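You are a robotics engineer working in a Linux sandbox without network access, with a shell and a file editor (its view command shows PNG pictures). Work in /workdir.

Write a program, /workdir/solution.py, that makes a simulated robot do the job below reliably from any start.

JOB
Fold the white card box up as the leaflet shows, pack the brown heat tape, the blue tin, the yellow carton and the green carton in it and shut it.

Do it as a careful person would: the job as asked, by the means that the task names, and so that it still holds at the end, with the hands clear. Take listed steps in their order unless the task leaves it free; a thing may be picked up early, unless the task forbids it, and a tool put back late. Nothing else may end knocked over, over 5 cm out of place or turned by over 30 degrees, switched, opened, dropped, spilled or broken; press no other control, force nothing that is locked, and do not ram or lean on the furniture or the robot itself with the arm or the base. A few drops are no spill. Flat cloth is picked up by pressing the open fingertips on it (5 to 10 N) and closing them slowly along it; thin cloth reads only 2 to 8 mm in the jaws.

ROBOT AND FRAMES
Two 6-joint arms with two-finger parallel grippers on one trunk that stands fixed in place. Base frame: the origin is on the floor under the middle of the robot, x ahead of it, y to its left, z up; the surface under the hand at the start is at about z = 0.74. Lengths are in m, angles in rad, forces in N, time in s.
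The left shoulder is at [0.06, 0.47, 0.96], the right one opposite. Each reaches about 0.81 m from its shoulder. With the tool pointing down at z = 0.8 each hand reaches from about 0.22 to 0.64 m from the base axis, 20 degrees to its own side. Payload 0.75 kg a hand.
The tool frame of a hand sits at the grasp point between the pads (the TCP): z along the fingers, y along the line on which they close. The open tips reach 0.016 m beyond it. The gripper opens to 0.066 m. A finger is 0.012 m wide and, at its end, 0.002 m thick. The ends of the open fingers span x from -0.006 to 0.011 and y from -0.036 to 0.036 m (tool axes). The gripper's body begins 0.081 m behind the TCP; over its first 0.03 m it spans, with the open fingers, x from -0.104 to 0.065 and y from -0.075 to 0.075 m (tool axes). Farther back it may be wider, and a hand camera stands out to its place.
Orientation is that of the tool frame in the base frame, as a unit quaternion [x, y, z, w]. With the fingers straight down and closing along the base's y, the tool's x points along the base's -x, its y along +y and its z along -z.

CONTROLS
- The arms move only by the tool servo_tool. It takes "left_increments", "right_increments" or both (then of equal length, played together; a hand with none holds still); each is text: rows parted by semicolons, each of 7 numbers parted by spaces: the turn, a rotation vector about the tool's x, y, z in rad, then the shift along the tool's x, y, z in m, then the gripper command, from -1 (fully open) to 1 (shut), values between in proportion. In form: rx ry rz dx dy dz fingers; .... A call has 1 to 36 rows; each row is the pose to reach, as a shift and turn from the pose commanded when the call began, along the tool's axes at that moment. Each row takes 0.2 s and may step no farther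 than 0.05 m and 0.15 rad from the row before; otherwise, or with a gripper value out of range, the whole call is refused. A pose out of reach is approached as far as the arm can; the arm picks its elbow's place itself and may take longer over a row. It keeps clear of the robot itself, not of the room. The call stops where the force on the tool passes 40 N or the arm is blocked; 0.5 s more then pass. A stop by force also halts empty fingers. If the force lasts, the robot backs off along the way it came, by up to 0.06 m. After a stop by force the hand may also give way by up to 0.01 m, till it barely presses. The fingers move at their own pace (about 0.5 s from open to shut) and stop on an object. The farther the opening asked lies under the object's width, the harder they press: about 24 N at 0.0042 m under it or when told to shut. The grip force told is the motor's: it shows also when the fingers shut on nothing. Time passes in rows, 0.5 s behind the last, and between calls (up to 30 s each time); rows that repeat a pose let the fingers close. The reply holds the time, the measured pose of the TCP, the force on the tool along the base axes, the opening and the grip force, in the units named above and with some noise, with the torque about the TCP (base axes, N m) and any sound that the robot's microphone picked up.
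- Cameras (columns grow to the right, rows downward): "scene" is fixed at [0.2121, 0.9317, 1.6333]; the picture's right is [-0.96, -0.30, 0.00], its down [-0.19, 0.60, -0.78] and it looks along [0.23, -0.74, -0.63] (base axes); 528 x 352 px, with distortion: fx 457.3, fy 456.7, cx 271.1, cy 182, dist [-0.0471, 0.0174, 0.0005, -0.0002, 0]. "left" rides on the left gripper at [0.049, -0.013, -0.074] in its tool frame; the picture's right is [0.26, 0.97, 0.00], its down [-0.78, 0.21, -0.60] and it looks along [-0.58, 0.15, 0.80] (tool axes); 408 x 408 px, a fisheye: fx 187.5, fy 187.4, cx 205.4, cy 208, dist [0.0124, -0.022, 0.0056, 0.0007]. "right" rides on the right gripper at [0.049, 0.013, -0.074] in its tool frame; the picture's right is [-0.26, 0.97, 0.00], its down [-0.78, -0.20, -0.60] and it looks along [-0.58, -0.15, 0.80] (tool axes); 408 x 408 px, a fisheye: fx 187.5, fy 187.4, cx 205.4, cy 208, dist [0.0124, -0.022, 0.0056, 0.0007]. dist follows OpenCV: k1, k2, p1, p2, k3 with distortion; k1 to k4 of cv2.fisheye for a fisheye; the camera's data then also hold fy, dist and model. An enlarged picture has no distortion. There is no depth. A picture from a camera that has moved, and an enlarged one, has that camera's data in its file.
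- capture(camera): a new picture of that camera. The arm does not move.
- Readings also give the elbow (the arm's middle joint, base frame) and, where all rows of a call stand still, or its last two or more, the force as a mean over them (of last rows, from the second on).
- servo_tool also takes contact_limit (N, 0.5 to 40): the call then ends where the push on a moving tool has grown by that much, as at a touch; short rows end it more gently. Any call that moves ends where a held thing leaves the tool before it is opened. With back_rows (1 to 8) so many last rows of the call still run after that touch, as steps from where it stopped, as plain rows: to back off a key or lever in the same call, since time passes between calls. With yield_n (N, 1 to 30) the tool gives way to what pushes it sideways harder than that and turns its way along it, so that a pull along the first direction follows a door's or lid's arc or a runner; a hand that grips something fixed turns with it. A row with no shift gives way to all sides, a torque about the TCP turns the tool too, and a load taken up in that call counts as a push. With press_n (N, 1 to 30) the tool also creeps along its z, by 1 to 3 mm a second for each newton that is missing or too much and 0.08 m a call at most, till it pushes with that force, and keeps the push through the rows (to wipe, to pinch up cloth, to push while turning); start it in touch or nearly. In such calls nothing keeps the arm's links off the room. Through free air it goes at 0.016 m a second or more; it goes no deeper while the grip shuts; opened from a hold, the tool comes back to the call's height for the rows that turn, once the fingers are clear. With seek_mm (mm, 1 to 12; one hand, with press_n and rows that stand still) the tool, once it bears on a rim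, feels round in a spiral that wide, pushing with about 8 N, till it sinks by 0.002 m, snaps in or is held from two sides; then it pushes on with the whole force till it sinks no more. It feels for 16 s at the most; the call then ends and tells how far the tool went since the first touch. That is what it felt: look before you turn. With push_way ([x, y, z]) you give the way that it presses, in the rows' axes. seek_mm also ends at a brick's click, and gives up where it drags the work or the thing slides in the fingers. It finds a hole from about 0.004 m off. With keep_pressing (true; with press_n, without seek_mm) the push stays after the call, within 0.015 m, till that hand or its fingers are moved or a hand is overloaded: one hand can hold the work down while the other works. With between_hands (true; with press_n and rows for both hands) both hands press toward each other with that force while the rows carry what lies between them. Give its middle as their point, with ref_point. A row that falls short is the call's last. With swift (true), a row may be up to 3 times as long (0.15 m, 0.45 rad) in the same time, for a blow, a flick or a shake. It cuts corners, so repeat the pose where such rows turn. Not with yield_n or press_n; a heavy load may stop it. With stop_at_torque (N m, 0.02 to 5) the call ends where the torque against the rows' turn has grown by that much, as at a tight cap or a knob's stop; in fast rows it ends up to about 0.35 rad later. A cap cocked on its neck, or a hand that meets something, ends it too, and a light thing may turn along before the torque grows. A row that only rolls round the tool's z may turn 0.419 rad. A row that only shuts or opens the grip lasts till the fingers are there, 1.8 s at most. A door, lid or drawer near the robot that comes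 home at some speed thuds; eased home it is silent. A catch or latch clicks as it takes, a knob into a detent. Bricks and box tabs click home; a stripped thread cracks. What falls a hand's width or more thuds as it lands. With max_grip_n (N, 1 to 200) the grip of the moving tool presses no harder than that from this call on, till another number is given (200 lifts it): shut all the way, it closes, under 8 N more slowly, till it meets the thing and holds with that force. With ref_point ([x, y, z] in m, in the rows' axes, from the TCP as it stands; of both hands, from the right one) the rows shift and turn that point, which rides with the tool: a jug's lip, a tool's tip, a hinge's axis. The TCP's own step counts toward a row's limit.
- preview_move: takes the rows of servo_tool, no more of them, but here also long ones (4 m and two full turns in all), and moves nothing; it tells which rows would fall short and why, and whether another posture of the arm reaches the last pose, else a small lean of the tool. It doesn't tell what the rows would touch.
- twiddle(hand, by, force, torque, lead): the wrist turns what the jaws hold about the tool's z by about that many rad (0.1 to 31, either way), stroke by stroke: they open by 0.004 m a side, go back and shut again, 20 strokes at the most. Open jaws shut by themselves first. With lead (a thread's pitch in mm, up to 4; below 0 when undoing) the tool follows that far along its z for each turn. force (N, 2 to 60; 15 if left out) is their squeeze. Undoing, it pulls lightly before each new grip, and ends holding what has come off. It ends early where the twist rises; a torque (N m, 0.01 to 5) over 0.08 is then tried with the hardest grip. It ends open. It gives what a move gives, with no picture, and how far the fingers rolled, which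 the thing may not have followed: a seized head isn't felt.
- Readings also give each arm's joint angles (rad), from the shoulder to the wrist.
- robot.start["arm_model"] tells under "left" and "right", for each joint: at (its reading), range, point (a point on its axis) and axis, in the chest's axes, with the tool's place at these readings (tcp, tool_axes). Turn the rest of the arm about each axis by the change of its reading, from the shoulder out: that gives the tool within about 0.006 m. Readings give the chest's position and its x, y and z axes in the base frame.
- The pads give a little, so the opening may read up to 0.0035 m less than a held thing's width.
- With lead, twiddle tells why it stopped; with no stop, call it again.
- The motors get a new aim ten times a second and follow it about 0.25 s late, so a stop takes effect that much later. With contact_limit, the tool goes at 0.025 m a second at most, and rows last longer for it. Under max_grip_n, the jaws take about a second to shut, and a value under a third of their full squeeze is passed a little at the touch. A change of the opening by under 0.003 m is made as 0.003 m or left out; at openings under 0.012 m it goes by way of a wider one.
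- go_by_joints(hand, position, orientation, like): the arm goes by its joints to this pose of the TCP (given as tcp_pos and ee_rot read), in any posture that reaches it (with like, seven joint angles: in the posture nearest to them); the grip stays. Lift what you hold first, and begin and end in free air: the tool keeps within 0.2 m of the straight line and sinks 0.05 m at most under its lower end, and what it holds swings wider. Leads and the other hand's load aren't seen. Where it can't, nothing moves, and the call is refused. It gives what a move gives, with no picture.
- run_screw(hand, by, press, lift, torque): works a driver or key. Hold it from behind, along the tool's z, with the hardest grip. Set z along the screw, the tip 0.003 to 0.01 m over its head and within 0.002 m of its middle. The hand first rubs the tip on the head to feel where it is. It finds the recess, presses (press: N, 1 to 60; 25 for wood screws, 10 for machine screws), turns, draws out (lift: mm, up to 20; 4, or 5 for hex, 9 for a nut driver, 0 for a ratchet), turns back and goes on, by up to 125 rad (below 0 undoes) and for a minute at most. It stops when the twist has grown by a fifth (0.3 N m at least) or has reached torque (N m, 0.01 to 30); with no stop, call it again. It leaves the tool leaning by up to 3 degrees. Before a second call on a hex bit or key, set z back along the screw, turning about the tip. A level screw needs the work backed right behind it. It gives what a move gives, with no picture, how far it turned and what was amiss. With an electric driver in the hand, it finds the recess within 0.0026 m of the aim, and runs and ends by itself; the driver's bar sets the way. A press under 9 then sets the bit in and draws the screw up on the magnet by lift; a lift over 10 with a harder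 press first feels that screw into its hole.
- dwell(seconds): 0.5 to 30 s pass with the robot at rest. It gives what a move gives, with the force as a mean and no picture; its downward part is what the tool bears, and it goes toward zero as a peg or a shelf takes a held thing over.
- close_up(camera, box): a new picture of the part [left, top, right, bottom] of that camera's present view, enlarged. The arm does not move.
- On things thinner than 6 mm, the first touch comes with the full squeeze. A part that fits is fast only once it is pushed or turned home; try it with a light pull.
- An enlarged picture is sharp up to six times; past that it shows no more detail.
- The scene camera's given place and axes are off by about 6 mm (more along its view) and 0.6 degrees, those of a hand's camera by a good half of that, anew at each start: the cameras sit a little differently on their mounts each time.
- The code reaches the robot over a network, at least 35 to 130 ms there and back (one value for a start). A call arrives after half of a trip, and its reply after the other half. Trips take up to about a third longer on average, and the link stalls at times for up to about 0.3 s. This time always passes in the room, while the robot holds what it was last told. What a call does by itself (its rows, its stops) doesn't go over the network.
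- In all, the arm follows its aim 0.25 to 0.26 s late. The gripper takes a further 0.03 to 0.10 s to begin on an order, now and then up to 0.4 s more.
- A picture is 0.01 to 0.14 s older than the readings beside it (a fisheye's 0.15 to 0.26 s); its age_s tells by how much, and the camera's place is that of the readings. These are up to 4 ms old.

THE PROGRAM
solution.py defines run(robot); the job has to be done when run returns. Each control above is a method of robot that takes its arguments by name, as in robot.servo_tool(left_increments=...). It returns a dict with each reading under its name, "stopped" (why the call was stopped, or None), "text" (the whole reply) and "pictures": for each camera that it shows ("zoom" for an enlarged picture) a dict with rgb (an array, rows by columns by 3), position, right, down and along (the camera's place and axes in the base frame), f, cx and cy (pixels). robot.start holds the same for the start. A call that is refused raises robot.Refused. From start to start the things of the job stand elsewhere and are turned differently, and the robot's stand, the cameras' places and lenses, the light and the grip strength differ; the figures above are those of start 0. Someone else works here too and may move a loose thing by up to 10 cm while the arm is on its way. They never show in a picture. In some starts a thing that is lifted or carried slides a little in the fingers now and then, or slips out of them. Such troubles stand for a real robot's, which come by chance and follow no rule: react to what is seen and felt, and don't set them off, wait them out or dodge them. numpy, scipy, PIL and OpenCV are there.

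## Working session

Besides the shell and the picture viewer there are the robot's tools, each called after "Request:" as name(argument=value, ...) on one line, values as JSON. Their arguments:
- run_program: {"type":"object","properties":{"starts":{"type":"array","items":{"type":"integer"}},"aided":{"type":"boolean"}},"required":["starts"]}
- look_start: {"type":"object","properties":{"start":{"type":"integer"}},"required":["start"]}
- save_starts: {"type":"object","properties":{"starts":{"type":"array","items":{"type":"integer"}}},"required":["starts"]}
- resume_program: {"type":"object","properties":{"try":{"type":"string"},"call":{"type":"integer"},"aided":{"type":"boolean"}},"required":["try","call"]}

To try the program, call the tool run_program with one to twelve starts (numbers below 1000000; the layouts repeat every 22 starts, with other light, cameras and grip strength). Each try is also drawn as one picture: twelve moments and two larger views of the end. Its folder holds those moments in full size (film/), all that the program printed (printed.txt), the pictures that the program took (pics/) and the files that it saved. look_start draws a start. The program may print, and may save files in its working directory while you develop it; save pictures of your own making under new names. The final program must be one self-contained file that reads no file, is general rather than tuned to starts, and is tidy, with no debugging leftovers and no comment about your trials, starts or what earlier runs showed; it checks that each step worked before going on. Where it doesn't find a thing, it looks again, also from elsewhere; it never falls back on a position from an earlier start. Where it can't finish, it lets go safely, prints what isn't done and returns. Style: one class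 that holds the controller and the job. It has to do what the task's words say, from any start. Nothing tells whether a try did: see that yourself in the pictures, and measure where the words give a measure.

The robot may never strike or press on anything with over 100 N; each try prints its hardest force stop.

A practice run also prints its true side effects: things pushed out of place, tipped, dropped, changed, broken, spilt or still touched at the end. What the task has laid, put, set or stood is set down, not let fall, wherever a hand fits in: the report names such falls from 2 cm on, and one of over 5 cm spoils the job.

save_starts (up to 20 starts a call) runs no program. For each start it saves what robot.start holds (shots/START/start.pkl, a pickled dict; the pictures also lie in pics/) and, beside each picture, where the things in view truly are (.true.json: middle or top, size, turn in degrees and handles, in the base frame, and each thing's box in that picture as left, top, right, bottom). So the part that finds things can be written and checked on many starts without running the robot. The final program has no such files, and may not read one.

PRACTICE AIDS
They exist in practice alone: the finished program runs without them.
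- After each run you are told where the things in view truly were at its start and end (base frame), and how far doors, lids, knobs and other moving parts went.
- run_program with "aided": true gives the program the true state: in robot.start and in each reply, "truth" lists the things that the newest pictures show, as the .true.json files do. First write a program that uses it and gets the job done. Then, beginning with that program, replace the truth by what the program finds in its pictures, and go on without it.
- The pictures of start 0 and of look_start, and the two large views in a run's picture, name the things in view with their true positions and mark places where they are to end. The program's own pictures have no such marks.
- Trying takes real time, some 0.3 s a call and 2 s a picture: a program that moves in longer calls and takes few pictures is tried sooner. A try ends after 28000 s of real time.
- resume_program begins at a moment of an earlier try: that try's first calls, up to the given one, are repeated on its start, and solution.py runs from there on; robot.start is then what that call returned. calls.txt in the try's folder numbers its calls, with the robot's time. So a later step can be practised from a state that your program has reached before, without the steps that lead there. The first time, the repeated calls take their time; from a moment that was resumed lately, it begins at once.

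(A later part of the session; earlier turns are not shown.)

Request:
run_program(starts=[24,25,26,28,31,27,29,32], aided=true)

```text
start 24: the program ran to its end; ended at 838 s after 402 calls; force stops 0; side effects: none; picture: runs/080_start24/film.png
truly, at the start (base frame, m): white card box middle [0.352, 0.134, 0.741], turned 164.0 degrees; brown heat tape middle [0.574, 0.191, 0.748], turned -129.0 degrees; white card box inside top [0.352, 0.132, 0.743], turned 164.0 degrees; blue tin middle [0.549, 0.085, 0.748], turned -55.0 degrees; yellow carton middle [0.557, -0.014, 0.748], turned -149.0 degrees; green carton middle [0.562, -0.1, 0.748], turned 28.0 degrees; white card box wall top middle [0.384, 0.243, 0.741], turned to 0.0 degrees (shut 90.0, open 0.0); white card box inner wall middle [0.39, 0.264, 0.741], turned to 0.0 degrees (shut 90.0, open 0.0); white card box front wall middle [0.377, 0.221, 0.741], turned to -0.0 degrees (shut 90.0, open 0.0); white card box left front ear middle [0.474, 0.194, 0.741], turned to 0.0 degrees (shut 90.0, open 0.0); white card box right front ear middle [0.281, 0.25, 0.741], turned to 0.0 degrees (shut 90.0, open 0.0); white card box lid flap middle [0.281, -0.113, 0.741], turned to 0.0 degrees (shut 90.0, open 0.0); white card box lid middle [0.303, -0.035, 0.741], turned to 0.0 degrees (shut 90.0, open 0.0); white card box left side middle [0.449, 0.106, 0.741], turned to 0.0 degrees (shut 90.0, open 0.0); white card box right lid wing middle [0.215, -0.012, 0.741], turned to 0.0 degrees (shut 90.0, open 0.0); white card box right side middle [0.255, 0.162, 0.741], turned to 0.0 degrees (shut 90.0, open 0.0)
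truly, at the end (base frame, m): white card box middle [0.39, 0.052, 0.742], turned 175.0 degrees; brown heat tape middle [0.574, 0.191, 0.748], turned -129.0 degrees; white card box inside top [0.39, 0.051, 0.743], turned 175.0 degrees; blue tin middle [0.57, 0.088, 0.748], turned -55.0 degrees; yellow carton middle [0.557, -0.014, 0.748], turned -149.0 degrees; green carton middle [0.562, -0.1, 0.748], turned 28.0 degrees; white card box inner wall middle [0.401, 0.187, 0.742], turned to 0.8 degrees (shut 90.0, open 0.0); white card box wall top middle [0.4, 0.165, 0.742], turned to 1.2 degrees (shut 90.0, open 0.0); white card box front wall middle [0.398, 0.143, 0.742], turned to -0.0 degrees (shut 90.0, open 0.0); white card box left front ear middle [0.455, 0.114, 0.762], turned to 92.7 degrees (shut 90.0, open 0.0); white card box right front ear middle [0.337, 0.126, 0.762], turned to 89.0 degrees (shut 90.0, open 0.0); foam ring middle [0.393, -0.385, 0.768], turned -90.0 degrees; foam ring middle [0.317, -0.385, 0.768], turned -90.0 degrees; large sealer lid middle [0.406, -0.385, 0.752], turned to 180.0 degrees (shut 0.0, open 180.0); white card box left side middle [0.472, 0.046, 0.761], turned to 87.0 degrees (shut 90.0, open 0.0); white card box right side middle [0.308, 0.059, 0.761], turned to 85.8 degrees (shut 90.0, open 0.0)
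truly, parts that move: white card box wall top turns from 90 (shut) to 0 (open) degrees: 0 at the start, 0 to 12.8 on the way, 1.2 at the end; white card box inner wall turns from 90 (shut) to 0 (open) degrees: 0 at the start, 0 to 12.7 on the way, 0.8 at the end; white card box front wall turns from 90 (shut) to 0 (open) degrees: -0 at the start, -0.1 to 0.3 on the way, -0 at the end; white card box left front ear turns from 90 (shut) to 0 (open) degrees: 0 at the start, -28 to 168.5 on the way, 92.7 at the end; white card box right front ear turns from 90 (shut) to 0 (open) degrees: 0 at the start, -28.2 to 163.2 on the way, 89 at the end; white card box lid flap turns from 90 (shut) to 0 (open) degrees: 0 at the start, 0 to 0.2 on the way, 0.2 at the end; white card box lid turns from 90 (shut) to 0 (open) degrees: 0 at the start, -0.3 to 0.2 on the way, 0 at the end; white card box left side turns from 90 (shut) to 0 (open) degrees: 0 at the start, 0 to 146.3 on the way, 87 at the end
FAIL stage 3 Trouble('lifting the inner panel did not work')

start 25: the program ran to its end; ended at 975 s after 487 calls; force stops 0; side effects: none; picture: runs/080_start25/film.png
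truly, at the start (base frame, m): white card box middle [0.328, 0.158, 0.741], turned -169.0 degrees; brown heat tape middle [0.544, 0.257, 0.748], turned -73.0 degrees; white card box inside top [0.328, 0.157, 0.743], turned -169.0 degrees; blue tin middle [0.514, 0.136, 0.748], turned -29.0 degrees; yellow carton middle [0.548, 0.042, 0.748], turned 96.0 degrees; green carton middle [0.522, -0.09, 0.748], turned 74.0 degrees; white card box front wall middle [0.31, 0.247, 0.741], turned to -0.0 degrees (shut 90.0, open 0.0); white card box lid middle [0.363, -0.014, 0.741], turned to 0.0 degrees (shut 90.0, open 0.0); white card box wall top middle [0.305, 0.269, 0.741], turned to 0.0 degrees (shut 90.0, open 0.0); white card box lid flap middle [0.379, -0.094, 0.741], turned to 0.0 degrees (shut 90.0, open 0.0); white card box left front ear middle [0.408, 0.268, 0.741], turned to 0.0 degrees (shut 90.0, open 0.0); white card box inner wall middle [0.301, 0.291, 0.741], turned to 0.0 degrees (shut 90.0, open 0.0); white card box right lid wing middle [0.274, -0.035, 0.741], turned to 0.0 degrees (shut 90.0, open 0.0); white card box left side middle [0.426, 0.178, 0.741], turned to 0.0 degrees (shut 90.0, open 0.0); white card box left lid wing middle [0.453, 0.001, 0.741], turned to 0.0 degrees (shut 90.0, open 0.0); white card box back wall middle [0.346, 0.069, 0.741], turned to -0.0 degrees (shut 90.0, open 0.0)
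truly, at the end (base frame, m): white card box middle [0.382, 0.046, 0.742], turned 175.0 degrees; brown heat tape middle [0.544, 0.257, 0.748], turned -73.0 degrees; white card box inside top [0.382, 0.044, 0.743], turned 175.0 degrees; blue tin middle [0.562, 0.14, 0.748], turned -28.0 degrees; yellow carton middle [0.548, 0.042, 0.748], turned 96.0 degrees; green carton middle [0.549, -0.094, 0.748], turned 73.0 degrees; white card box inner wall middle [0.395, 0.181, 0.742], turned to 0.8 degrees (shut 90.0, open 0.0); white card box wall top middle [0.393, 0.159, 0.742], turned to 1.1 degrees (shut 90.0, open 0.0); white card box front wall middle [0.391, 0.137, 0.742], turned to -0.0 degrees (shut 90.0, open 0.0); white card box left front ear middle [0.448, 0.108, 0.762], turned to 91.5 degrees (shut 90.0, open 0.0); white card box right front ear middle [0.331, 0.119, 0.76], turned to 90.3 degrees (shut 90.0, open 0.0); foam ring middle [0.393, -0.385, 0.768], turned -90.0 degrees; foam ring middle [0.317, -0.385, 0.768], turned -90.0 degrees; large sealer lid middle [0.406, -0.385, 0.752], turned to 180.0 degrees (shut 0.0, open 180.0); white card box left side middle [0.465, 0.039, 0.761], turned to 86.8 degrees (shut 90.0, open 0.0); white card box right side middle [0.302, 0.054, 0.761], turned to 90.9 degrees (shut 90.0, open 0.0)
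truly, parts that move: white card box front wall turns from 90 (shut) to 0 (open) degrees: -0 at the start, -0.1 to 0.3 on the way, -0 at the end; white card box lid turns from 90 (shut) to 0 (open) degrees: 0 at the start, -0.2 to 0.2 on the way, 0 at the end; white card box wall top turns from 90 (shut) to 0 (open) degrees: 0 at the start, 0 to 12.7 on the way, 1.1 at the end; white card box lid flap turns from 90 (shut) to 0 (open) degrees: 0 at the start, 0 to 0.3 on the way, 0.3 at the end; white card box left front ear turns from 90 (shut) to 0 (open) degrees: 0 at the start, -27.9 to 167.5 on the way, 91.5 at the end; white card box inner wall turns from 90 (shut) to 0 (open) degrees: 0 at the start, 0 to 12.5 on the way, 0.8 at the end; white card box right lid wing turns from 90 (shut) to 0 (open) degrees: 0 at the start, 0 to 0.5 on the way, 0.4 at the end; white card box left side turns from 90 (shut) to 0 (open) degrees: 0 at the start, 0 to 146.3 on the way, 86.8 at the end
FAIL stage 3 Trouble('lifting the inner panel did not work')

start 26: the program ran to its end; ended at 753 s after 380 calls; force stops 0; side effects: none; picture: runs/080_start26/film.png
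truly, at the start (base frame, m): white card box middle [0.348, 0.102, 0.741], turned 172.0 degrees; brown heat tape middle [0.591, 0.277, 0.748], turned 94.0 degrees; white card box inside top [0.348, 0.1, 0.743], turned 172.0 degrees; blue tin middle [0.525, -0.137, 0.748], turned 83.0 degrees; yellow carton middle [0.534, 0.057, 0.748], turned 42.0 degrees; green carton middle [0.511, -0.023, 0.748], turned -4.0 degrees; white card box front wall middle [0.361, 0.192, 0.741], turned to -0.0 degrees (shut 90.0, open 0.0); white card box wall top middle [0.364, 0.214, 0.741], turned to 0.0 degrees (shut 90.0, open 0.0); white card box inner wall middle [0.367, 0.236, 0.741], turned to 0.0 degrees (shut 90.0, open 0.0); white card box left front ear middle [0.461, 0.179, 0.741], turned to 0.0 degrees (shut 90.0, open 0.0); white card box right front ear middle [0.262, 0.207, 0.741], turned to 0.0 degrees (shut 90.0, open 0.0); white card box left side middle [0.448, 0.088, 0.741], turned to 0.0 degrees (shut 90.0, open 0.0); white card box right side middle [0.249, 0.116, 0.741], turned to 0.0 degrees (shut 90.0, open 0.0); white card box back wall middle [0.336, 0.012, 0.741], turned to -0.0 degrees (shut 90.0, open 0.0); white card box lid middle [0.324, -0.073, 0.741], turned to 0.0 degrees (shut 90.0, open 0.0); white card box right lid wing middle [0.233, -0.062, 0.741], turned to 0.0 degrees (shut 90.0, open 0.0)
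truly, at the end (base frame, m): white card box middle [0.382, 0.056, 0.742], turned 176.0 degrees; brown heat tape middle [0.591, 0.277, 0.748], turned 94.0 degrees; white card box inside top [0.382, 0.054, 0.743], turned 176.0 degrees; blue tin middle [0.525, -0.137, 0.748], turned 83.0 degrees; yellow carton middle [0.547, 0.058, 0.748], turned 41.0 degrees; green carton middle [0.537, -0.025, 0.748], turned -5.0 degrees; white card box inner wall middle [0.393, 0.191, 0.742], turned to 1.0 degrees (shut 90.0, open 0.0); white card box wall top middle [0.391, 0.169, 0.742], turned to 1.0 degrees (shut 90.0, open 0.0); white card box front wall middle [0.389, 0.147, 0.742], turned to -0.0 degrees (shut 90.0, open 0.0); white card box left front ear middle [0.447, 0.119, 0.762], turned to 92.3 degrees (shut 90.0, open 0.0); white card box right front ear middle [0.329, 0.129, 0.761], turned to 90.3 degrees (shut 90.0, open 0.0); foam ring middle [0.393, -0.385, 0.768], turned -90.0 degrees; foam ring middle [0.317, -0.385, 0.768], turned -90.0 degrees; large sealer lid middle [0.406, -0.385, 0.752], turned to 180.0 degrees (shut 0.0, open 180.0); white card box left side middle [0.465, 0.05, 0.761], turned to 86.5 degrees (shut 90.0, open 0.0); white card box right side middle [0.3, 0.063, 0.761], turned to 87.5 degrees (shut 90.0, open 0.0)
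truly, parts that move: white card box front wall turns from 90 (shut) to 0 (open) degrees: -0 at the start, -0.1 to 0.4 on the way, -0 at the end; white card box wall top turns from 90 (shut) to 0 (open) degrees: 0 at the start, 0 to 12.7 on the way, 1 at the end; white card box inner wall turns from 90 (shut) to 0 (open) degrees: 0 at the start, 0 to 12.6 on the way, 1 at the end; white card box left front ear turns from 90 (shut) to 0 (open) degrees: 0 at the start, -26.7 to 168.8 on the way, 92.3 at the end; white card box right front ear turns from 90 (shut) to 0 (open) degrees: 0 at the start, -44.2 to 166.2 on the way, 90.3 at the end; white card box left side turns from 90 (shut) to 0 (open) degrees: 0 at the start, 0 to 145.4 on the way, 86.5 at the end; white card box right side turns from 90 (shut) to 0 (open) degrees: 0 at the start, 0 to 150.4 on the way, 87.5 at the end; white card box back wall turns from 90 (shut) to 0 (open) degrees: -0 at the start, -0.6 to 1.1 on the way, -0 at the end
FAIL stage 3 Trouble('lifting the inner panel did not work')

start 28: the program ran to its end; ended at 905 s after 438 calls; force stops 0; side effects: none; picture: runs/080_start28/film.png
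truly, at the start (base frame, m): white card box middle [0.339, 0.055, 0.741], turned 175.0 degrees; brown heat tape middle [0.485, 0.256, 0.748], turned -96.0 degrees; white card box inside top [0.338, 0.054, 0.743], turned 175.0 degrees; blue tin middle [0.569, 0.033, 0.748], turned -19.0 degrees; yellow carton middle [0.556, 0.141, 0.748], turned 67.0 degrees; green carton middle [0.559, -0.07, 0.748], turned -173.0 degrees; white card box inner wall middle [0.351, 0.19, 0.741], turned to 0.0 degrees (shut 90.0, open 0.0); white card box right lid wing middle [0.232, -0.114, 0.741], turned to 0.0 degrees (shut 90.0, open 0.0); white card box lid middle [0.322, -0.12, 0.741], turned to 0.0 degrees (shut 90.0, open 0.0); white card box wall top middle [0.349, 0.168, 0.741], turned to 0.0 degrees (shut 90.0, open 0.0); white card box right back ear middle [0.23, -0.025, 0.741], turned to 0.0 degrees (shut 90.0, open 0.0); white card box back wall middle [0.33, -0.035, 0.741], turned to -0.0 degrees (shut 90.0, open 0.0); white card box front wall middle [0.347, 0.146, 0.741], turned to -0.0 degrees (shut 90.0, open 0.0); brass thumb nut middle [0.275, -0.263, 0.773], turned -90.0 degrees; white card box lid flap middle [0.315, -0.201, 0.741], turned to 0.0 degrees (shut 90.0, open 0.0); white card box left front ear middle [0.447, 0.137, 0.741], turned to 0.0 degrees (shut 90.0, open 0.0)
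truly, at the end (base frame, m): white card box middle [0.38, 0.05, 0.742], turned 174.0 degrees; brown heat tape middle [0.485, 0.256, 0.748], turned -96.0 degrees; white card box inside top [0.38, 0.048, 0.743], turned 174.0 degrees; blue tin middle [0.569, 0.033, 0.748], turned -19.0 degrees; yellow carton middle [0.556, 0.141, 0.748], turned 67.0 degrees; green carton middle [0.559, -0.07, 0.748], turned -173.0 degrees; white card box inner wall middle [0.394, 0.184, 0.742], turned to 0.8 degrees (shut 90.0, open 0.0); white card box wall top middle [0.391, 0.162, 0.742], turned to 1.1 degrees (shut 90.0, open 0.0); white card box front wall middle [0.389, 0.14, 0.742], turned to -0.0 degrees (shut 90.0, open 0.0); white card box left front ear middle [0.446, 0.111, 0.762], turned to 91.0 degrees (shut 90.0, open 0.0); white card box right front ear middle [0.329, 0.123, 0.761], turned to 90.0 degrees (shut 90.0, open 0.0); foam ring middle [0.393, -0.385, 0.768], turned -90.0 degrees; foam ring middle [0.317, -0.385, 0.768], turned -90.0 degrees; large sealer lid middle [0.406, -0.385, 0.752], turned to 180.0 degrees (shut 0.0, open 180.0); white card box left side middle [0.462, 0.041, 0.761], turned to 86.5 degrees (shut 90.0, open 0.0); white card box right side middle [0.299, 0.058, 0.761], turned to 89.1 degrees (shut 90.0, open 0.0)
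truly, parts that move: white card box inner wall turns from 90 (shut) to 0 (open) degrees: 0 at the start, 0 to 13 on the way, 0.8 at the end; white card box right lid wing turns from 90 (shut) to 0 (open) degrees: 0 at the start, 0 to 0.5 on the way, 0.5 at the end; white card box lid turns from 90 (shut) to 0 (open) degrees: 0 at the start, -0.2 to 0.3 on the way, 0 at the end; white card box wall top turns from 90 (shut) to 0 (open) degrees: 0 at the start, 0 to 13.2 on the way, 1.1 at the end; white card box right back ear turns from 90 (shut) to 0 (open) degrees: 0 at the start, -45.2 to 164.2 on the way, 89.7 at the end; white card box back wall turns from 90 (shut) to 0 (open) degrees: -0 at the start, -0.1 to 1.1 on the way, -0 at the end; white card box front wall turns from 90 (shut) to 0 (open) degrees: -0 at the start, -0.1 to 0.3 on the way, -0 at the end; white card box lid flap turns from 90 (shut) to 0 (open) degrees: 0 at the start, 0 to 0.3 on the way, 0.2 at the end
FAIL stage 3 Trouble('lifting the inner panel did not work')

start 31: the program ran to its end; ended at 932 s after 460 calls; force stops 0; side effects: none; picture: runs/080_start31/film.png
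truly, at the start (base frame, m): white card box middle [0.397, 0.115, 0.741], turned -169.0 degrees; brown heat tape middle [0.556, 0.151, 0.748], turned -104.0 degrees; white card box inside top [0.397, 0.114, 0.743], turned -169.0 degrees; blue tin middle [0.597, 0.069, 0.748], turned -127.0 degrees; yellow carton middle [0.598, -0.036, 0.748], turned -75.0 degrees; green carton middle [0.618, -0.167, 0.748], turned -11.0 degrees; white card box front wall middle [0.38, 0.204, 0.741], turned to -0.0 degrees (shut 90.0, open 0.0); white card box wall top middle [0.375, 0.226, 0.741], turned to 0.0 degrees (shut 90.0, open 0.0); white card box inner wall middle [0.371, 0.248, 0.741], turned to 0.0 degrees (shut 90.0, open 0.0); white card box right front ear middle [0.281, 0.186, 0.741], turned to 0.0 degrees (shut 90.0, open 0.0); white card box left front ear middle [0.478, 0.224, 0.741], turned to 0.0 degrees (shut 90.0, open 0.0); white card box right lid wing middle [0.342, -0.077, 0.741], turned to 0.0 degrees (shut 90.0, open 0.0); white card box right side middle [0.298, 0.096, 0.741], turned to 0.0 degrees (shut 90.0, open 0.0); white card box left side middle [0.496, 0.135, 0.741], turned to 0.0 degrees (shut 90.0, open 0.0); white card box lid middle [0.43, -0.058, 0.741], turned to 0.0 degrees (shut 90.0, open 0.0); white card box back wall middle [0.414, 0.026, 0.741], turned to -0.0 degrees (shut 90.0, open 0.0)
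truly, at the end (base frame, m): white card box middle [0.382, 0.039, 0.742], turned 175.0 degrees; brown heat tape middle [0.556, 0.151, 0.748], turned -104.0 degrees; white card box inside top [0.382, 0.038, 0.743], turned 175.0 degrees; blue tin middle [0.597, 0.069, 0.748], turned -127.0 degrees; yellow carton middle [0.598, -0.036, 0.748], turned -75.0 degrees; green carton middle [0.618, -0.167, 0.748], turned -11.0 degrees; white card box inner wall middle [0.394, 0.174, 0.742], turned to 1.0 degrees (shut 90.0, open 0.0); white card box wall top middle [0.392, 0.152, 0.742], turned to 1.4 degrees (shut 90.0, open 0.0); white card box front wall middle [0.39, 0.13, 0.741], turned to -0.0 degrees (shut 90.0, open 0.0); white card box left front ear middle [0.447, 0.101, 0.761], turned to 90.9 degrees (shut 90.0, open 0.0); white card box right front ear middle [0.329, 0.112, 0.762], turned to 91.6 degrees (shut 90.0, open 0.0); brass thumb nut middle [0.325, -0.313, 0.773], turned -90.0 degrees; white card box left side middle [0.464, 0.032, 0.761], turned to 87.6 degrees (shut 90.0, open 0.0); white card box right side middle [0.299, 0.047, 0.761], turned to 85.5 degrees (shut 90.0, open 0.0); foam ring middle [0.367, -0.435, 0.768], turned -90.0 degrees; foam ring middle [0.443, -0.435, 0.768], turned -90.0 degrees
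truly, parts that move: white card box front wall turns from 90 (shut) to 0 (open) degrees: -0 at the start, -0.1 to 0.4 on the way, -0 at the end; white card box wall top turns from 90 (shut) to 0 (open) degrees: 0 at the start, 0 to 12.8 on the way, 1.4 at the end; white card box inner wall turns from 90 (shut) to 0 (open) degrees: 0 at the start, 0 to 12.5 on the way, 1 at the end; white card box right front ear turns from 90 (shut) to 0 (open) degrees: 0 at the start, -27.9 to 167.9 on the way, 91.6 at the end; white card box left front ear turns from 90 (shut) to 0 (open) degrees: 0 at the start, -31.6 to 165.9 on the way, 90.9 at the end; white card box right lid wing turns from 90 (shut) to 0 (open) degrees: 0 at the start, 0 to 0.5 on the way, 0.5 at the end; white card box right side turns from 90 (shut) to 0 (open) degrees: 0 at the start, 0 to 146.2 on the way, 85.5 at the end; white card box left side turns from 90 (shut) to 0 (open) degrees: 0 at the start, 0 to 147.2 on the way, 87.6 at the end
FAIL stage 3 Trouble('lifting the inner panel did not work')

start 27: the program ran to its end; ended at 770 s after 379 calls; force stops 0; side effects: none; picture: runs/080_start27/film.png
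truly, at the start (base frame, m): white card box middle [0.387, 0.117, 0.741], turned 172.0 degrees; brown heat tape middle [0.576, 0.212, 0.748], turned -169.0 degrees; white card box inside top [0.387, 0.115, 0.743], turned 172.0 degrees; blue tin middle [0.576, 0.119, 0.748], turned -124.0 degrees; yellow carton middle [0.582, -0.018, 0.748], turned -59.0 degrees; green carton middle [0.568, -0.123, 0.748], turned -132.0 degrees; white card box right lid wing middle [0.272, -0.048, 0.741], turned to 0.0 degrees (shut 90.0, open 0.0); white card box lid middle [0.363, -0.058, 0.741], turned to 0.0 degrees (shut 90.0, open 0.0); white card box right back ear middle [0.275, 0.042, 0.741], turned to 0.0 degrees (shut 90.0, open 0.0); white card box lid flap middle [0.352, -0.138, 0.741], turned to 0.0 degrees (shut 90.0, open 0.0); white card box back wall middle [0.374, 0.027, 0.741], turned to -0.0 degrees (shut 90.0, open 0.0); white card box inner wall middle [0.405, 0.251, 0.741], turned to 0.0 degrees (shut 90.0, open 0.0); white card box wall top middle [0.402, 0.229, 0.741], turned to 0.0 degrees (shut 90.0, open 0.0); white card box front wall middle [0.399, 0.207, 0.741], turned to -0.0 degrees (shut 90.0, open 0.0); white card box left lid wing middle [0.453, -0.073, 0.741], turned to 0.0 degrees (shut 90.0, open 0.0); white card box right side middle [0.287, 0.131, 0.741], turned to 0.0 degrees (shut 90.0, open 0.0)
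truly, at the end (base frame, m): white card box middle [0.385, 0.042, 0.742], turned 174.0 degrees; brown heat tape middle [0.576, 0.212, 0.748], turned -169.0 degrees; white card box inside top [0.385, 0.041, 0.743], turned 174.0 degrees; blue tin middle [0.576, 0.119, 0.748], turned -124.0 degrees; yellow carton middle [0.582, -0.018, 0.748], turned -59.0 degrees; green carton middle [0.568, -0.123, 0.748], turned -132.0 degrees; white card box inner wall middle [0.4, 0.177, 0.742], turned to 0.9 degrees (shut 90.0, open 0.0); white card box wall top middle [0.398, 0.155, 0.742], turned to 1.0 degrees (shut 90.0, open 0.0); white card box front wall middle [0.395, 0.133, 0.742], turned to -0.0 degrees (shut 90.0, open 0.0); white card box left front ear middle [0.451, 0.103, 0.762], turned to 92.6 degrees (shut 90.0, open 0.0); white card box right front ear middle [0.334, 0.117, 0.762], turned to 89.1 degrees (shut 90.0, open 0.0); brass thumb nut middle [0.325, -0.313, 0.773], turned -90.0 degrees; white card box left side middle [0.467, 0.033, 0.761], turned to 87.0 degrees (shut 90.0, open 0.0); white card box right side middle [0.303, 0.051, 0.761], turned to 85.6 degrees (shut 90.0, open 0.0); foam ring middle [0.367, -0.435, 0.768], turned -90.0 degrees; foam ring middle [0.443, -0.435, 0.768], turned -90.0 degrees
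truly, parts that move: white card box right lid wing turns from 90 (shut) to 0 (open) degrees: 0 at the start, 0 to 0.4 on the way, 0.4 at the end; white card box lid turns from 90 (shut) to 0 (open) degrees: 0 at the start, -0.3 to 0.2 on the way, 0 at the end; white card box right back ear turns from 90 (shut) to 0 (open) degrees: 0 at the start, -27.9 to 163.3 on the way, 88.8 at the end; white card box lid flap turns from 90 (shut) to 0 (open) degrees: 0 at the start, 0 to 0.3 on the way, 0.3 at the end; white card box back wall turns from 90 (shut) to 0 (open) degrees: -0 at the start, -0.2 to 1.3 on the way, -0 at the end; white card box inner wall turns from 90 (shut) to 0 (open) degrees: 0 at the start, 0 to 13.2 on the way, 0.9 at the end; white card box wall top turns from 90 (shut) to 0 (open) degrees: 0 at the start, 0 to 13.3 on the way, 1 at the end; white card box front wall turns from 90 (shut) to 0 (open) degrees: -0 at the start, -0.1 to 0.2 on the way, -0 at the end
FAIL stage 3 Trouble('lifting the inner panel did not work')

start 29: the program ran to its end; ended at 745 s after 360 calls; force stops 0; side effects: none; picture: runs/080_start29/film.png
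truly, at the start (base frame, m): white card box middle [0.401, 0.051, 0.741], turned 175.0 degrees; brown heat tape middle [0.572, 0.182, 0.748], turned -19.0 degrees; white card box inside top [0.401, 0.05, 0.743], turned 175.0 degrees; blue tin middle [0.584, 0.081, 0.748], turned -91.0 degrees; yellow carton middle [0.565, -0.011, 0.748], turned -175.0 degrees; green carton middle [0.591, -0.101, 0.748], turned 74.0 degrees; white card box right lid wing middle [0.295, -0.119, 0.741], turned to 0.0 degrees (shut 90.0, open 0.0); white card box lid middle [0.386, -0.124, 0.741], turned to 0.0 degrees (shut 90.0, open 0.0); white card box lid flap middle [0.379, -0.205, 0.741], turned to 0.0 degrees (shut 90.0, open 0.0); white card box right back ear middle [0.293, -0.03, 0.741], turned to 0.0 degrees (shut 90.0, open 0.0); white card box back wall middle [0.393, -0.039, 0.741], turned to -0.0 degrees (shut 90.0, open 0.0); brass thumb nut middle [0.325, -0.313, 0.773], turned -90.0 degrees; white card box left lid wing middle [0.476, -0.135, 0.741], turned to 0.0 degrees (shut 90.0, open 0.0); white card box left back ear middle [0.493, -0.047, 0.741], turned to 0.0 degrees (shut 90.0, open 0.0); white card box right side middle [0.301, 0.06, 0.741], turned to 0.0 degrees (shut 90.0, open 0.0); white card box inner wall middle [0.413, 0.186, 0.741], turned to 0.0 degrees (shut 90.0, open 0.0)
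truly, at the end (base frame, m): white card box middle [0.389, 0.047, 0.742], turned 175.0 degrees; brown heat tape middle [0.572, 0.182, 0.748], turned -19.0 degrees; white card box inside top [0.389, 0.045, 0.743], turned 175.0 degrees; blue tin middle [0.584, 0.081, 0.748], turned -91.0 degrees; yellow carton middle [0.565, -0.011, 0.748], turned -175.0 degrees; green carton middle [0.591, -0.101, 0.748], turned 74.0 degrees; white card box inner wall middle [0.401, 0.181, 0.742], turned to 0.9 degrees (shut 90.0, open 0.0); white card box wall top middle [0.399, 0.16, 0.742], turned to 1.0 degrees (shut 90.0, open 0.0); white card box front wall middle [0.397, 0.137, 0.742], turned to -0.0 degrees (shut 90.0, open 0.0); white card box left front ear middle [0.454, 0.108, 0.762], turned to 92.8 degrees (shut 90.0, open 0.0); white card box right front ear middle [0.336, 0.12, 0.762], turned to 90.3 degrees (shut 90.0, open 0.0); brass thumb nut middle [0.325, -0.313, 0.773], turned -90.0 degrees; white card box left side middle [0.471, 0.039, 0.761], turned to 86.4 degrees (shut 90.0, open 0.0); white card box right side middle [0.306, 0.054, 0.761], turned to 85.5 degrees (shut 90.0, open 0.0); foam ring middle [0.367, -0.435, 0.768], turned -90.0 degrees; foam ring middle [0.443, -0.435, 0.768], turned -90.0 degrees
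truly, parts that move: white card box right lid wing turns from 90 (shut) to 0 (open) degrees: 0 at the start, 0 to 0.4 on the way, 0.4 at the end; white card box lid turns from 90 (shut) to 0 (open) degrees: 0 at the start, -0.1 to 0.4 on the way, 0 at the end; white card box lid flap turns from 90 (shut) to 0 (open) degrees: 0 at the start, 0 to 0.3 on the way, 0.3 at the end; white card box right back ear turns from 90 (shut) to 0 (open) degrees: 0 at the start, -27.9 to 162.1 on the way, 88.4 at the end; white card box back wall turns from 90 (shut) to 0 (open) degrees: -0 at the start, -0.2 to 0.7 on the way, -0 at the end; white card box left lid wing turns from 90 (shut) to 0 (open) degrees: 0 at the start, 0 to 0.3 on the way, 0.3 at the end; white card box left back ear turns from 90 (shut) to 0 (open) degrees: 0 at the start, -26.8 to 166.2 on the way, 90.9 at the end; white card box right side turns from 90 (shut) to 0 (open) degrees: 0 at the start, 0 to 146.3 on the way, 85.5 at the end
FAIL stage 3 Trouble('lifting the inner panel did not work')

start 32: the program ran to its end; ended at 817 s after 415 calls; force stops 0; side effects: none; picture: runs/080_start32/film.png
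truly, at the start (base frame, m): white card box middle [0.394, 0.066, 0.741], turned 160.0 degrees; brown heat tape middle [0.608, 0.216, 0.748], turned -92.0 degrees; white card box inside top [0.393, 0.064, 0.743], turned 160.0 degrees; blue tin middle [0.611, 0.055, 0.748], turned -40.0 degrees; yellow carton middle [0.581, -0.036, 0.748], turned -8.0 degrees; green carton middle [0.598, -0.166, 0.748], turned 141.0 degrees; white card box lid middle [0.332, -0.1, 0.741], turned to 0.0 degrees (shut 90.0, open 0.0); white card box lid flap middle [0.304, -0.175, 0.741], turned to 0.0 degrees (shut 90.0, open 0.0); white card box left lid wing middle [0.417, -0.134, 0.741], turned to 0.0 degrees (shut 90.0, open 0.0); white card box back wall middle [0.362, -0.019, 0.741], turned to -0.0 degrees (shut 90.0, open 0.0); white card box right lid wing middle [0.246, -0.07, 0.741], turned to 0.0 degrees (shut 90.0, open 0.0); white card box right front ear middle [0.332, 0.187, 0.741], turned to 0.0 degrees (shut 90.0, open 0.0); white card box left back ear middle [0.457, -0.054, 0.741], turned to 0.0 degrees (shut 90.0, open 0.0); white card box wall top middle [0.434, 0.172, 0.741], turned to 0.0 degrees (shut 90.0, open 0.0); white card box inner wall middle [0.441, 0.192, 0.741], turned to 0.0 degrees (shut 90.0, open 0.0); white card box front wall middle [0.426, 0.151, 0.741], turned to -0.0 degrees (shut 90.0, open 0.0)
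truly, at the end (base frame, m): white card box middle [0.385, 0.045, 0.742], turned 175.0 degrees; brown heat tape middle [0.608, 0.216, 0.748], turned -92.0 degrees; white card box inside top [0.385, 0.043, 0.743], turned 175.0 degrees; blue tin middle [0.611, 0.055, 0.748], turned -40.0 degrees; yellow carton middle [0.581, -0.036, 0.748], turned -8.0 degrees; green carton middle [0.598, -0.166, 0.748], turned 141.0 degrees; white card box inner wall middle [0.397, 0.18, 0.742], turned to 0.8 degrees (shut 90.0, open 0.0); white card box wall top middle [0.395, 0.158, 0.742], turned to 1.0 degrees (shut 90.0, open 0.0); white card box front wall middle [0.393, 0.135, 0.741], turned to 0.0 degrees (shut 90.0, open 0.0); white card box left front ear middle [0.449, 0.108, 0.762], turned to 90.1 degrees (shut 90.0, open 0.0); white card box right front ear middle [0.333, 0.118, 0.761], turned to 89.5 degrees (shut 90.0, open 0.0); brass thumb nut middle [0.325, -0.313, 0.773], turned -90.0 degrees; white card box left side middle [0.467, 0.038, 0.761], turned to 87.1 degrees (shut 90.0, open 0.0); white card box right side middle [0.303, 0.052, 0.761], turned to 89.0 degrees (shut 90.0, open 0.0); foam ring middle [0.367, -0.435, 0.768], turned -90.0 degrees; foam ring middle [0.443, -0.435, 0.768], turned -90.0 degrees
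truly, parts that move: white card box lid turns from 90 (shut) to 0 (open) degrees: 0 at the start, -0.2 to 0.3 on the way, 0 at the end; white card box lid flap turns from 90 (shut) to 0 (open) degrees: 0 at the start, 0 to 0.3 on the way, 0.3 at the end; white card box left lid wing turns from 90 (shut) to 0 (open) degrees: 0 at the start, 0 to 0.3 on the way, 0.3 at the end; white card box back wall turns from 90 (shut) to 0 (open) degrees: -0 at the start, -0.5 to 1 on the way, -0 at the end; white card box right lid wing turns from 90 (shut) to 0 (open) degrees: 0 at the start, 0 to 0.4 on the way, 0.4 at the end; white card box right front ear turns from 90 (shut) to 0 (open) degrees: 0 at the start, -44.5 to 164.6 on the way, 89.5 at the end; white card box left back ear turns from 90 (shut) to 0 (open) degrees: 0 at the start, -28 to 165.4 on the way, 90.2 at the end; white card box wall top turns from 90 (shut) to 0 (open) degrees: 0 at the start, 0 to 12.7 on the way, 1 at the end
FAIL stage 3 Trouble('lifting the inner panel did not work')
```

```bash
cd /workdir
grep -n "" runs/080_start25/log.txt | sed -n '/making room/,$p' | grep -v "follow\|fold_ear\|over |" | cut -c1-170 | head -90; sed -n '/def lever_up/,/def swing/p' tmp/src_ctx10/c_job.py
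```

```text
33:CHECKPOINT making room call 66 t 126.3
34:#68 lever_up l 382 63 -4.6 fit 0.98/249 (T-0 -0 +1)
35:   #73 squeezed side- l w 55.0(58.1)/9N miss [-2.6  1.7 -1.2] F [-6  7 20]
36:   #75 top 0>16 l w 53.9(57.4)/15N miss [-2.3  1.4 -2.2] F [-12   7  18]
37:#77 stroke l 385 62 -5.0 fit 0.98/244 (T-0 -1 -0) | side- 4
38:   #82 squeezed side- l w 55.9(58.1)/8N miss [-2.0  1.5 -1.5] F [-8  6 22]
39:   #84 top 3>26 l w 54.1(56.1)/16N miss [-2.0  1.2 -2.6] F [-14   7  24]
40:#86 stroke l 392 59 -5.7 fit 0.98/243 (T+0 -1 +1) | side- 10
41:#90 hold_down r 392 56 -5.6 fit 0.92/144 (T+0 +2 +1)
48:   #100 swung l w 50.3/1N miss [ 1.2  0.7 -0.0] F [-7  5 12]
50:#103 step l 393 58 -6.4 fit 0.94/238 (T-1 -1 +0) | side- 84 | front ear- -8 | back ear- -8
51:#112 drag_blank l 394 58 -6.5 fit 0.95/162 (T-1 -0 +0)
52:   #115 dragged l w 4.1/0N miss [-0.5  3.8 -1.3] F [11 -4  2]
53:   #115 dragged r w 3.4/0N miss [-7.8  0.9 -0.5] F [ 9  4 -1]
54:#117 drag_blank l 383 62 -5.9 fit 0.96/247 (T-1 -0 -0)
55:#125 hold_down r 383 61 -6.0 fit 0.95/137 (T-1 +1 +0)
62:   #135 swung l w 49.9/1N miss [ 1.5  1.3 -1.6] F [-7  6 11]
64:#138 step l 383 62 -5.7 fit 0.92/272 (T-1 -1 +1) | side- 91 | front ear- -28 | back ear- -28
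65:#143 lever_up l 384 62 -5.9 fit 0.97/164 (T-1 -1 -0)
66:   #148 squeezed side+ l w 58.3(58.1)/9N miss [ 0.4  0.6 -1.7] F [ 4 -3 17]
67:   #150 top 0>16 l w 47.0(57.4)/0N miss [-4.4  1.5 -3.0] F [ 9 -3 17]
68:#152 stroke l 380 63 -5.0 fit 0.96/170 (T-1 -1 +0)
69:   #157 squeezed side+ l w 57.2(58.1)/9N miss [ 1.3  2.6 -1.8] F [ 6 -4 20]
70:   #159 top 0>16 l w 56.1(57.4)/15N miss [ 0.1  3.1 -2.2] F [14 -6 17]
71:#161 stroke l 375 65 -4.2 fit 0.97/166 (T-1 -1 +0) | side+ 3
72:   #166 squeezed side+ l w 57.4(58.1)/8N miss [ 1.2  0.2 -1.7] F [ 0  1 20]
73:   #168 top 3>19 l w 56.2(56.9)/13N miss [ 0.9  0.4 -1.9] F [14 -6 18]
74:#170 stroke l 371 67 -3.4 fit 0.98/164 (T-2 -1 +0) | side+ 7
75:   #174 squeezed side+ l w 56.4(58.0)/9N miss [ 1.8  0.8 -1.7] F [ 7 -5 19]
76:   #176 top 6>32 l w 47.7(54.7)/9N miss [ 0.3  3.2 -3.0] F [13 -7 16]
77:#178 stroke l 361 68 -2.2 fit 0.97/163 (T-1 -1 +0) | side+ 12
78:#182 hold_down r 360 66 -2.5 fit 0.89/141 (T-0 +1 +0)
85:   #192 swung l w 50.4/3N miss [ 1.6 -1.6  0.1] F [ 4 -1  8]
87:#195 step l 360 68 -1.6 fit 0.84/155 (T-2 -1 +1) | side+ 82 | front ear+ -1 | back ear+ -12/T-1
88:#204 drag_blank l 359 68 -1.4 fit 0.88/150 (T-1 -1 +0) | back ear+ ~-12
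89:   #207 dragged l w 4.7/0N miss [-0.5  1.2 -1.4] F [-10   5  11]
90:   #207 dragged r w 3.2/0N miss [ 1.3 -3.6 -0.2] F [2 6 0]
91:#209 drag_blank l 376 60 -4.3 fit 0.87/233 (T-0 -1 +0) | back ear+ -12/T-1
92:#217 hold_down r 377 58 -4.8 fit 0.79/131 (T-1 +1 +1) | back ear+ -11/T-1
99:   #227 swung l w 49.3/2N miss [ 2.8 -0.7  3.8] F [ 6 -4  5]
101:#230 step l 377 60 -4.1 fit 0.89/166 (T-2 -1 +0) | side+ 82 | front ear+ -1 | back ear+ -1
108:   #240 swung l w 49.2/2N miss [ 3.9 -0.6  1.9] F [ 7 -4 12]
110:#243 step l 376 60 -3.8 fit 0.90/179 (T-1 -1 +1) | side+ 85 | front ear+ -8 | back ear+ -12/T-8
117:   #253 swung l w 49.3/2N miss [ 4.7 -1.7  2.4] F [ 8 -3 13]
119:#256 step l 376 60 -3.5 fit 0.90/182 (T-1 -1 +1) | side+ 87 | front ear+ -12 | back ear+ -12
120:CHECKPOINT folding the sides call 259 t 502.6
121:#263 hold_down l 376 60 -3.6 fit 0.89/225 (T-1 -1 +1)
128:#286 hold_down r 377 58 -3.5 fit 0.72/168 (T-2 -0 +0) | side- 90/T81 | back ear- 81/T90
135:#307 square_side l 376 58 -3.3 fit 0.82/205 (T-1 -0 +0) | side- 91 | back ear- 81/T90
136:#312 square_side l 374 59 -2.6 fit 0.84/97 (T-1 +0 +1) | side+ 87 | front ear- ~93 | back ear- 81/T90
137:   #315 drift r 4.6 mm 0.26 deg
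138:CHECKPOINT folding the ears call 315 t 623.4
139:#317 lever_up l 374 59 -2.1 fit 0.82/102 (T-1 -0 +0) | front ear- 91 | back ear+ ~92 | back ear- ~81
140:   #322 squeezed top l w 56.9(58.1)/9N miss [-0.5  2.2 -1.6] F [-7  6 21]
141:   #324 top 1>18 l w 55.7(57.2)/14N miss [-0.1  2.4 -2.2] F [-8 13 24]
142:#326 stroke l 375 53 -2.5 fit 0.79/100 (T-1 -0 +1)
143:   #331 squeezed top l w 56.6(58.1)/9N miss [-1.5  1.7 -1.5] F [-8  7 23]
144:   #333 top 2>23 l w 55.0(56.4)/13N miss [-1.7  1.4 -1.9] F [-8 15 23]
145:#335 stroke l 375 45 -2.7 fit 0.82/99 (T-1 -0 -0)
146:#341 drag_blank l 375 46 -2.9 fit 0.82/145 (T-1 -1 -0) | back ear- 81/T90
147:   #344 dragged l w 3.7/0N miss [ 0.9  6.8 -1.2] F [ 6 -9  0]
148:   #344 dragged r w 4.4/0N miss [-3.4  2.3 -0.3] F [-3 -9 10]
149:#346 drag_blank l 379 63 -4.5 fit 0.87/236 (T-0 -1 +0) | back ear- 81/T90
150:   #350 drift r 5.1 mm 0.32 deg
151:#352 lever_up l 380 62 -4.4 fit 0.81/105 (T-1 -0 +0) | back ear- ~81
152:   #357 squeezed top l w 57.3(58.1)/9N miss [ 0.0  2.0 -1.4] F [-10   6  22]
153:   #359 top 1>16 l w 56.3(57.3)/14N miss [ 0.1  2.1 -1.8] F [-10  13  24]
154:#361 stroke l 381 57 -4.5 fit 0.81/103 (T-1 -0 +0)
155:   #365 squeezed top l w 57.5(58.1)/8N miss [-0.7  1.1 -1.4] F [-6  5 21]
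156:   #367 top 2>22 l w 56.0(56.6)/13N miss [-0.7  1.0 -2.1] F [-9 14 25]
157:#369 stroke l 381 50 -4.6 fit 0.83/99 (T-1 +0 -0)
158:   #374 squeezed top l w 57.3(58.1)/8N miss [-0.8  0.5 -1.6] F [-7  6 23]
159:   #376 top 2>22 l w 55.8(56.7)/14N miss [-0.5  0.5 -2.1] F [-8 14 25]
160:#378 stroke l 382 42 -4.7 fit 0.82/101 (T-1 +1 -0)
161:#384 drag_blank l 382 43 -4.8 fit 0.83/147 (T-1 +0 -0) | inner ~1 | back ear- 81/T90
162:   #387 dragged l w 4.0/0N miss [ 0.2  4.9 -1.3] F [ 7 -8 -1]
163:   #387 dragged r w 4.3/0N miss [-0.5  0.6 -0.1] F [-4 -9  9]
164:#389 drag_blank l 382 62 -5.2 fit 0.90/232 (T-0 -0 +0)
165:   #393 drift r 4.9 mm 0.31 deg
166:#395 lever_up l 383 62 -5.1 fit 0.80/104 (T-1 +0 +0) | back ear- ~92
167:   #398 squeezed top l w 57.7(58.1)/9N miss [-2.6  1.7 -1.4] F [-6  6 19]
168:   #400 top 2>19 l w 56.5(56.9)/14N miss [-2.6  1.9 -2.0] F [-9 14 23]
169:#402 stroke l 384 56 -5.1 fit 0.82/101 (T-1 -0 +0)
170:   #407 squeezed top l w 56.7(58.1)/8N miss [-2.9  2.2 -1.3] F [-7  6 21]
171:   #409 top 2>21 l w 55.3(56.8)/13N miss [-3.0  1.9 -1.9] F [-8 12 24]
172:#411 stroke l 386 47 -5.3 fit 0.82/100 (T-1 +1 +0)
173:   #414 squeezed top l w 57.1(58.1)/9N miss [-0.6  1.4 -1.5] F [-3  3 20]
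174:   #416 top 2>21 l w 55.8(56.9)/14N miss [-0.9  1.5 -2.1] F [-8 15 24]
175:#418 stroke l 386 43 -5.2 fit 0.83/99 (T-1 -1 +0)
176:#424 drag_blank l 386 43 -5.3 fit 0.85/147 (T-1 -1 +0) | back ear- 90
    def lever_up(self, hand, name, width, start, high, firm=15, **how):
        """One stroke: a finger pins the card inside the crease, the other grips the panel's rim and rolls it up.

        The pinning finger has to press harder than the jaws squeeze, or it slides. The roll starts slowly,
        so that the other finger bites as it leaves the table."""
        inset, low, squeeze = 10 * MM, -4, 11

        def rim(roll, angle):
            corner = turn(-Y * angle * DEG) @ (width, 0, -CARD / 2) - (-inset, 0, CARD / 2)
            across, _, up = turn(Y * roll * DEG) @ corner
            return across - 0.095 * max(up, 0), up

        def pinned(roll, opening, height=CARD / 2):
            return self.footed(crease, roll, opening, crease.inner, -inset - MM, height)

        def stroke(roll, press):
            angles = np.arange(roll, roll + 90)
            opening = rim(roll, angles[np.argmin([abs(rim(roll, a)[1] - rim(low, start)[1]) for a in angles])])[0]
            return pinned(roll, opening - MM), opening - 9 * MM, -press * Z

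        def beside(roll, off, height):
            return self.footed(crease, roll, opening, crease.outer, opening - inset + off, height), opening

        crease, opening, wide = self.crease(name, **how), rim(low, start)[0], width + inset + 8 * MM
        if np.linalg.norm(gap(self.planned(hand), beside(-7, 4 * MM, 25 * MM)[0])[:3]) > 30 * MM:
            self.reach(hand, *beside(-7, 4 * MM, 25 * MM), hold=2)
            self.look(hand)
            crease = self.crease(name, **how)
        self.move(speed=0.06, **{hand: [beside(-7, 4 * MM, height * MM) for height in (22, 12)]})
        self.move(speed=0.02, hold=1, **{hand: [beside(-7, 4 * MM, -CARD / 2), beside(-6, -MM, -CARD / 2)]
                                         + [(pinned(low - 0.3, opening), opening, -press * Z) for press in (0, 7, 14)]})
        self.move(speed=0.07, hold=2, grip=squeeze, **{hand: stroke(low, 14)})
        self.note('squeezed ' + name, hand, opening)
        self.move(speed=0.07, grip=squeeze, **{hand: [stroke(roll, firm) for roll in np.r_[np.linspace(low, 0, 11)[1:], np.linspace(4, high, 7)]]})
        self.note('top', hand, stroke(high, 0)[1] + 9 * MM)
        self.move(speed=0.1, hold=2, grip=squeeze, **{hand: [stroke(roll, 10) for roll in np.linspace(high, 9, 4)[1:]]
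                                                      + [(pinned(8, wide), wide, -press * Z) for press in (7, 3, 0)]
                                                      + [pinned(6, wide, 5 * MM), pinned(0, wide, 25 * MM)]})

    def lift_rim(self, hand, names, width, high, **how):
        """Lever a flat panel (the last of these creases) till its rim stays far enough off the table to be caught."""
        def slope():
            return sum(self.fold(name) for name in names)

        def stroke(attempt):
            self.lever_up(hand, names[0], width, max(slope(), 0), high, **how)
            self.expect(names[-1], 10, 7)
            self.look(hand)

        self.until(f'lifting the {names[-1]} panel', lambda: slope() > 8, stroke, names[-1:], tries=10)

    def swing(self, hand, name, links, shapes, rest, torque, opening, hold, dwell=0, **how):
```

```bash
cd /workdir && for r in runs/080*; do echo $r $(grep -c "squeezed side-" $r/log.txt) $(grep -c "squeezed side+" $r/log.txt) $(grep -c "dragged l" $r/log.txt) $(grep -c FAILED $r/log.txt) $(grep "CHECKPOINT folding the ears" $r/log.txt); done; for r in runs/074*; do grep -A3 "squeezed top\|squeezed inner\|squeezed front" $r/log.txt | cut -c1-150; done | head -60; cat tmp/t30_after.txt | cut -c1-170
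```

```text
runs/080_start24 2 2 7 0 CHECKPOINT folding the ears call 216 t 443.8
runs/080_start25 2 4 8 0 CHECKPOINT folding the ears call 315 t 623.4
runs/080_start26 2 2 5 0 CHECKPOINT folding the ears call 215 t 416.6
runs/080_start27 2 2 6 0 CHECKPOINT folding the ears call 232 t 461.2
runs/080_start28 2 2 9 0 CHECKPOINT folding the ears call 235 t 481.2
runs/080_start29 2 2 5 0 CHECKPOINT folding the ears call 209 t 417.4
runs/080_start31 3 2 10 0 CHECKPOINT folding the ears call 270 t 540.5
runs/080_start32 2 2 7 0 CHECKPOINT folding the ears call 244 t 471.3
   #215 squeezed top l w 46.2(51.7)/13N miss [ 0.2  5.0 -0.8] F [-4  5 21]
   #216 top l w 43.9(48.2)/9N miss [ 0.5  6.1 -2.9] F [-11  15  25]
#218 stroke l 378 53 -3.3 fit 0.86/95 (T+7 +0 +0) | top 8/T11 | inner 6/T2
#221 hold_down r 378 53 -3.4 fit 0.71/176 (T+7 -0 +0) | top 8/T11 | inner 6/T2
   #203 squeezed top l w 47.2(51.7)/9N miss [ 1.5  3.4 -0.5] F [-5  6 22]
   #204 top l w 44.2(48.2)/10N miss [ 1.4  4.8 -2.5] F [-10  15  27]
#206 stroke l 370 52 -2.9 fit 0.82/98 (T+7 -0 -0) | top 9 | inner 6
#210 hold_down r 369 53 -2.9 fit 0.75/129 (T+8 -1 -0) | back ear- 88
   #247 squeezed top l w 45.4(51.7)/10N miss [ 1.8  4.9 -1.2] F [-4  6 22]
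   #248 top l w 42.4(48.2)/7N miss [ 1.4  5.7 -3.4] F [-9 15 24]
#250 stroke l 375 48 -1.2 fit 0.86/95 (T-2 -0 +0) | top 7/T3 | inner 6/T11
#253 hold_down r 374 49 -1.5 fit 0.74/157 (T-1 -1 +1) | top 7/T3 | inner 6/T11 | back ear- 90
   #202 squeezed top l w 46.0(51.7)/9N miss [-0.2  4.9 -0.7] F [-2  5 21]
   #203 top l w 42.9(48.2)/8N miss [ 0.5  4.6 -3.2] F [-10  16  26]
#205 stroke l 373 48 -0.6 fit 0.81/92 (T+1 +0 +1) | top 8/T5 | inner 8/T11 | side- 90
#208 hold_down r 373 48 -0.8 fit 0.66/136 (T+1 -0 +1) | top 8/T5 | inner 7/T11 | back ear- 90
   #191 squeezed top l w 47.0(51.7)/9N miss [-0.3  3.3 -0.9] F [-5  6 21]
   #192 top l w 43.4(48.2)/9N miss [-0.2  4.5 -2.8] F [-11  16  27]
#194 stroke l 370 49 -1.6 fit 0.85/97 (T-3 -4 -0) | top 7 | inner 7
#197 hold_down r 369 49 -1.8 fit 0.75/137 (T-2 -4 -0) | back ear- 90
   #226 squeezed top l w 46.4(51.7)/8N miss [ 0.6  3.1 -0.5] F [-6  8 23]
   #227 top l w 43.5(48.2)/8N miss [ 1.0  4.0 -2.7] F [-9 16 26]
#229 stroke l 374 51 -0.7 fit 0.82/101 (T+3 -1 -0) | top 7 | inner 6
#233 hold_down r 374 53 -0.9 fit 0.65/173 (T+3 -3 -0)
   #200 squeezed top l w 47.6(51.7)/11N miss [-0.4  3.5 -0.9] F [-3  4 20]
   #201 top l w 44.0(48.2)/7N miss [ 0.9  4.9 -2.6] F [-10  15  24]
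#203 stroke l 370 54 -1.1 fit 0.89/92 (T-0 -4 -1) | top 8/T12 | inner 6/T1 | back ear+ 82/T88
#207 hold_down r 370 54 -1.4 fit 0.69/125 (T+0 -4 -1) | top 8/T12 | inner 6/T1 | back ear- 90
   #250 squeezed top l w 45.9(51.7)/6N miss [ 0.2  4.5 -1.3] F [-8  9 22]
   #251 top l w 43.1(48.2)/8N miss [ 0.8  4.1 -3.3] F [-11  15  26]
#253 stroke l 376 50 -2.6 fit 0.84/93 (T+0 +0 +1) | top 7 | inner 6
#257 hold_down r 375 50 -2.7 fit 0.70/138 (T+1 +0 +1) | back ear- 90
23 #251 roll_front fit 0.45 6s | front 70>70/T89 | top 65>65/T79 | inner 75>75/T100 FAILED
074_start23 good 56 lowest [(0.69, 'hold_down'), (0.72, 'lever_up'), (0.72, 'stroke')]
24 #113 step fit 0.83 3s | back ear+ -17>-18/T-1
24 #126 step fit 0.87 1s | back ear+ -17>-18/T-11
24 #222 raise_front fit 0.75 6s
24 #321 stroke fit 0.77 6s
24 #393 drag fit 0.77 7s
24 #473 step fit 0.81 7s | box -4 +1
24 #532 carry fit 0.77 7s
074_start24 good 64 lowest [(0.7, 'carry'), (0.7, 'stroke'), (0.71, 'hold_down')]
25 #214 hold_down fit 0.77 6s
25 #378 stroke fit 0.81 6s
074_start25 good 66 lowest [(0.67, 'stroke'), (0.67, 'stroke'), (0.68, 'stroke')]
26 #140 step fit 0.88 8s
26 #220 raise_front fit 0.79 6s
26 #355 find_box fit 0.86 1s | box +0 +3
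26 #401 raise_back fit 0.77 3s | box -1 +3
26 #415 carry fit 0.18 3s FAILED
26 #466 carry fit 0.64 1s | box -0 +5
26 #550 find_box fit 0.75 11s
26 #554 find_box fit 0.67 11s | flap 69>100/T70
26 #562 find_box fit 0.67 11s
074_start26 good 56 lowest [(0.66, 'hold_down'), (0.69, 'carry'), (0.69, 'fold_ear')]
28 #363 stroke fit 0.77 4s | back ear+ 91>-1/T90
074_start28 good 57 lowest [(0.65, 'stroke'), (0.65, 'stroke'), (0.67, 'stroke')]
30 #161 step fit 0.86 2s | back ear+ -17>-21/T-14
30 #316 stroke fit 0.71 8s
074_start30 good 79 lowest [(0.64, 'lever_up'), (0.65, 'carry'), (0.65, 'hold_down')]
31 #374 stroke fit 0.78 4s | back ear+ 88>-1/T87
31 #382 stroke fit 0.77 2s | back ear+ 87>-1/T87
074_start31 good 59 lowest [(0.64, 'lever_up'), (0.66, 'stroke'), (0.67, 'hold_down')]
40 #293 roll_front fit 0.42 7s | front 70>70/T89 | top 65>65/T79 | inner 75>75/T100 FAILED
40 #466 carry fit 0.66 0s | box +0 +4
40 #549 shut_lid fit 0.74 1s | box -3 +3
074_start40 good 58 lowest [(0.66, 'step'), (0.66, 'stroke'), (0.7, 'hold_down')]
```

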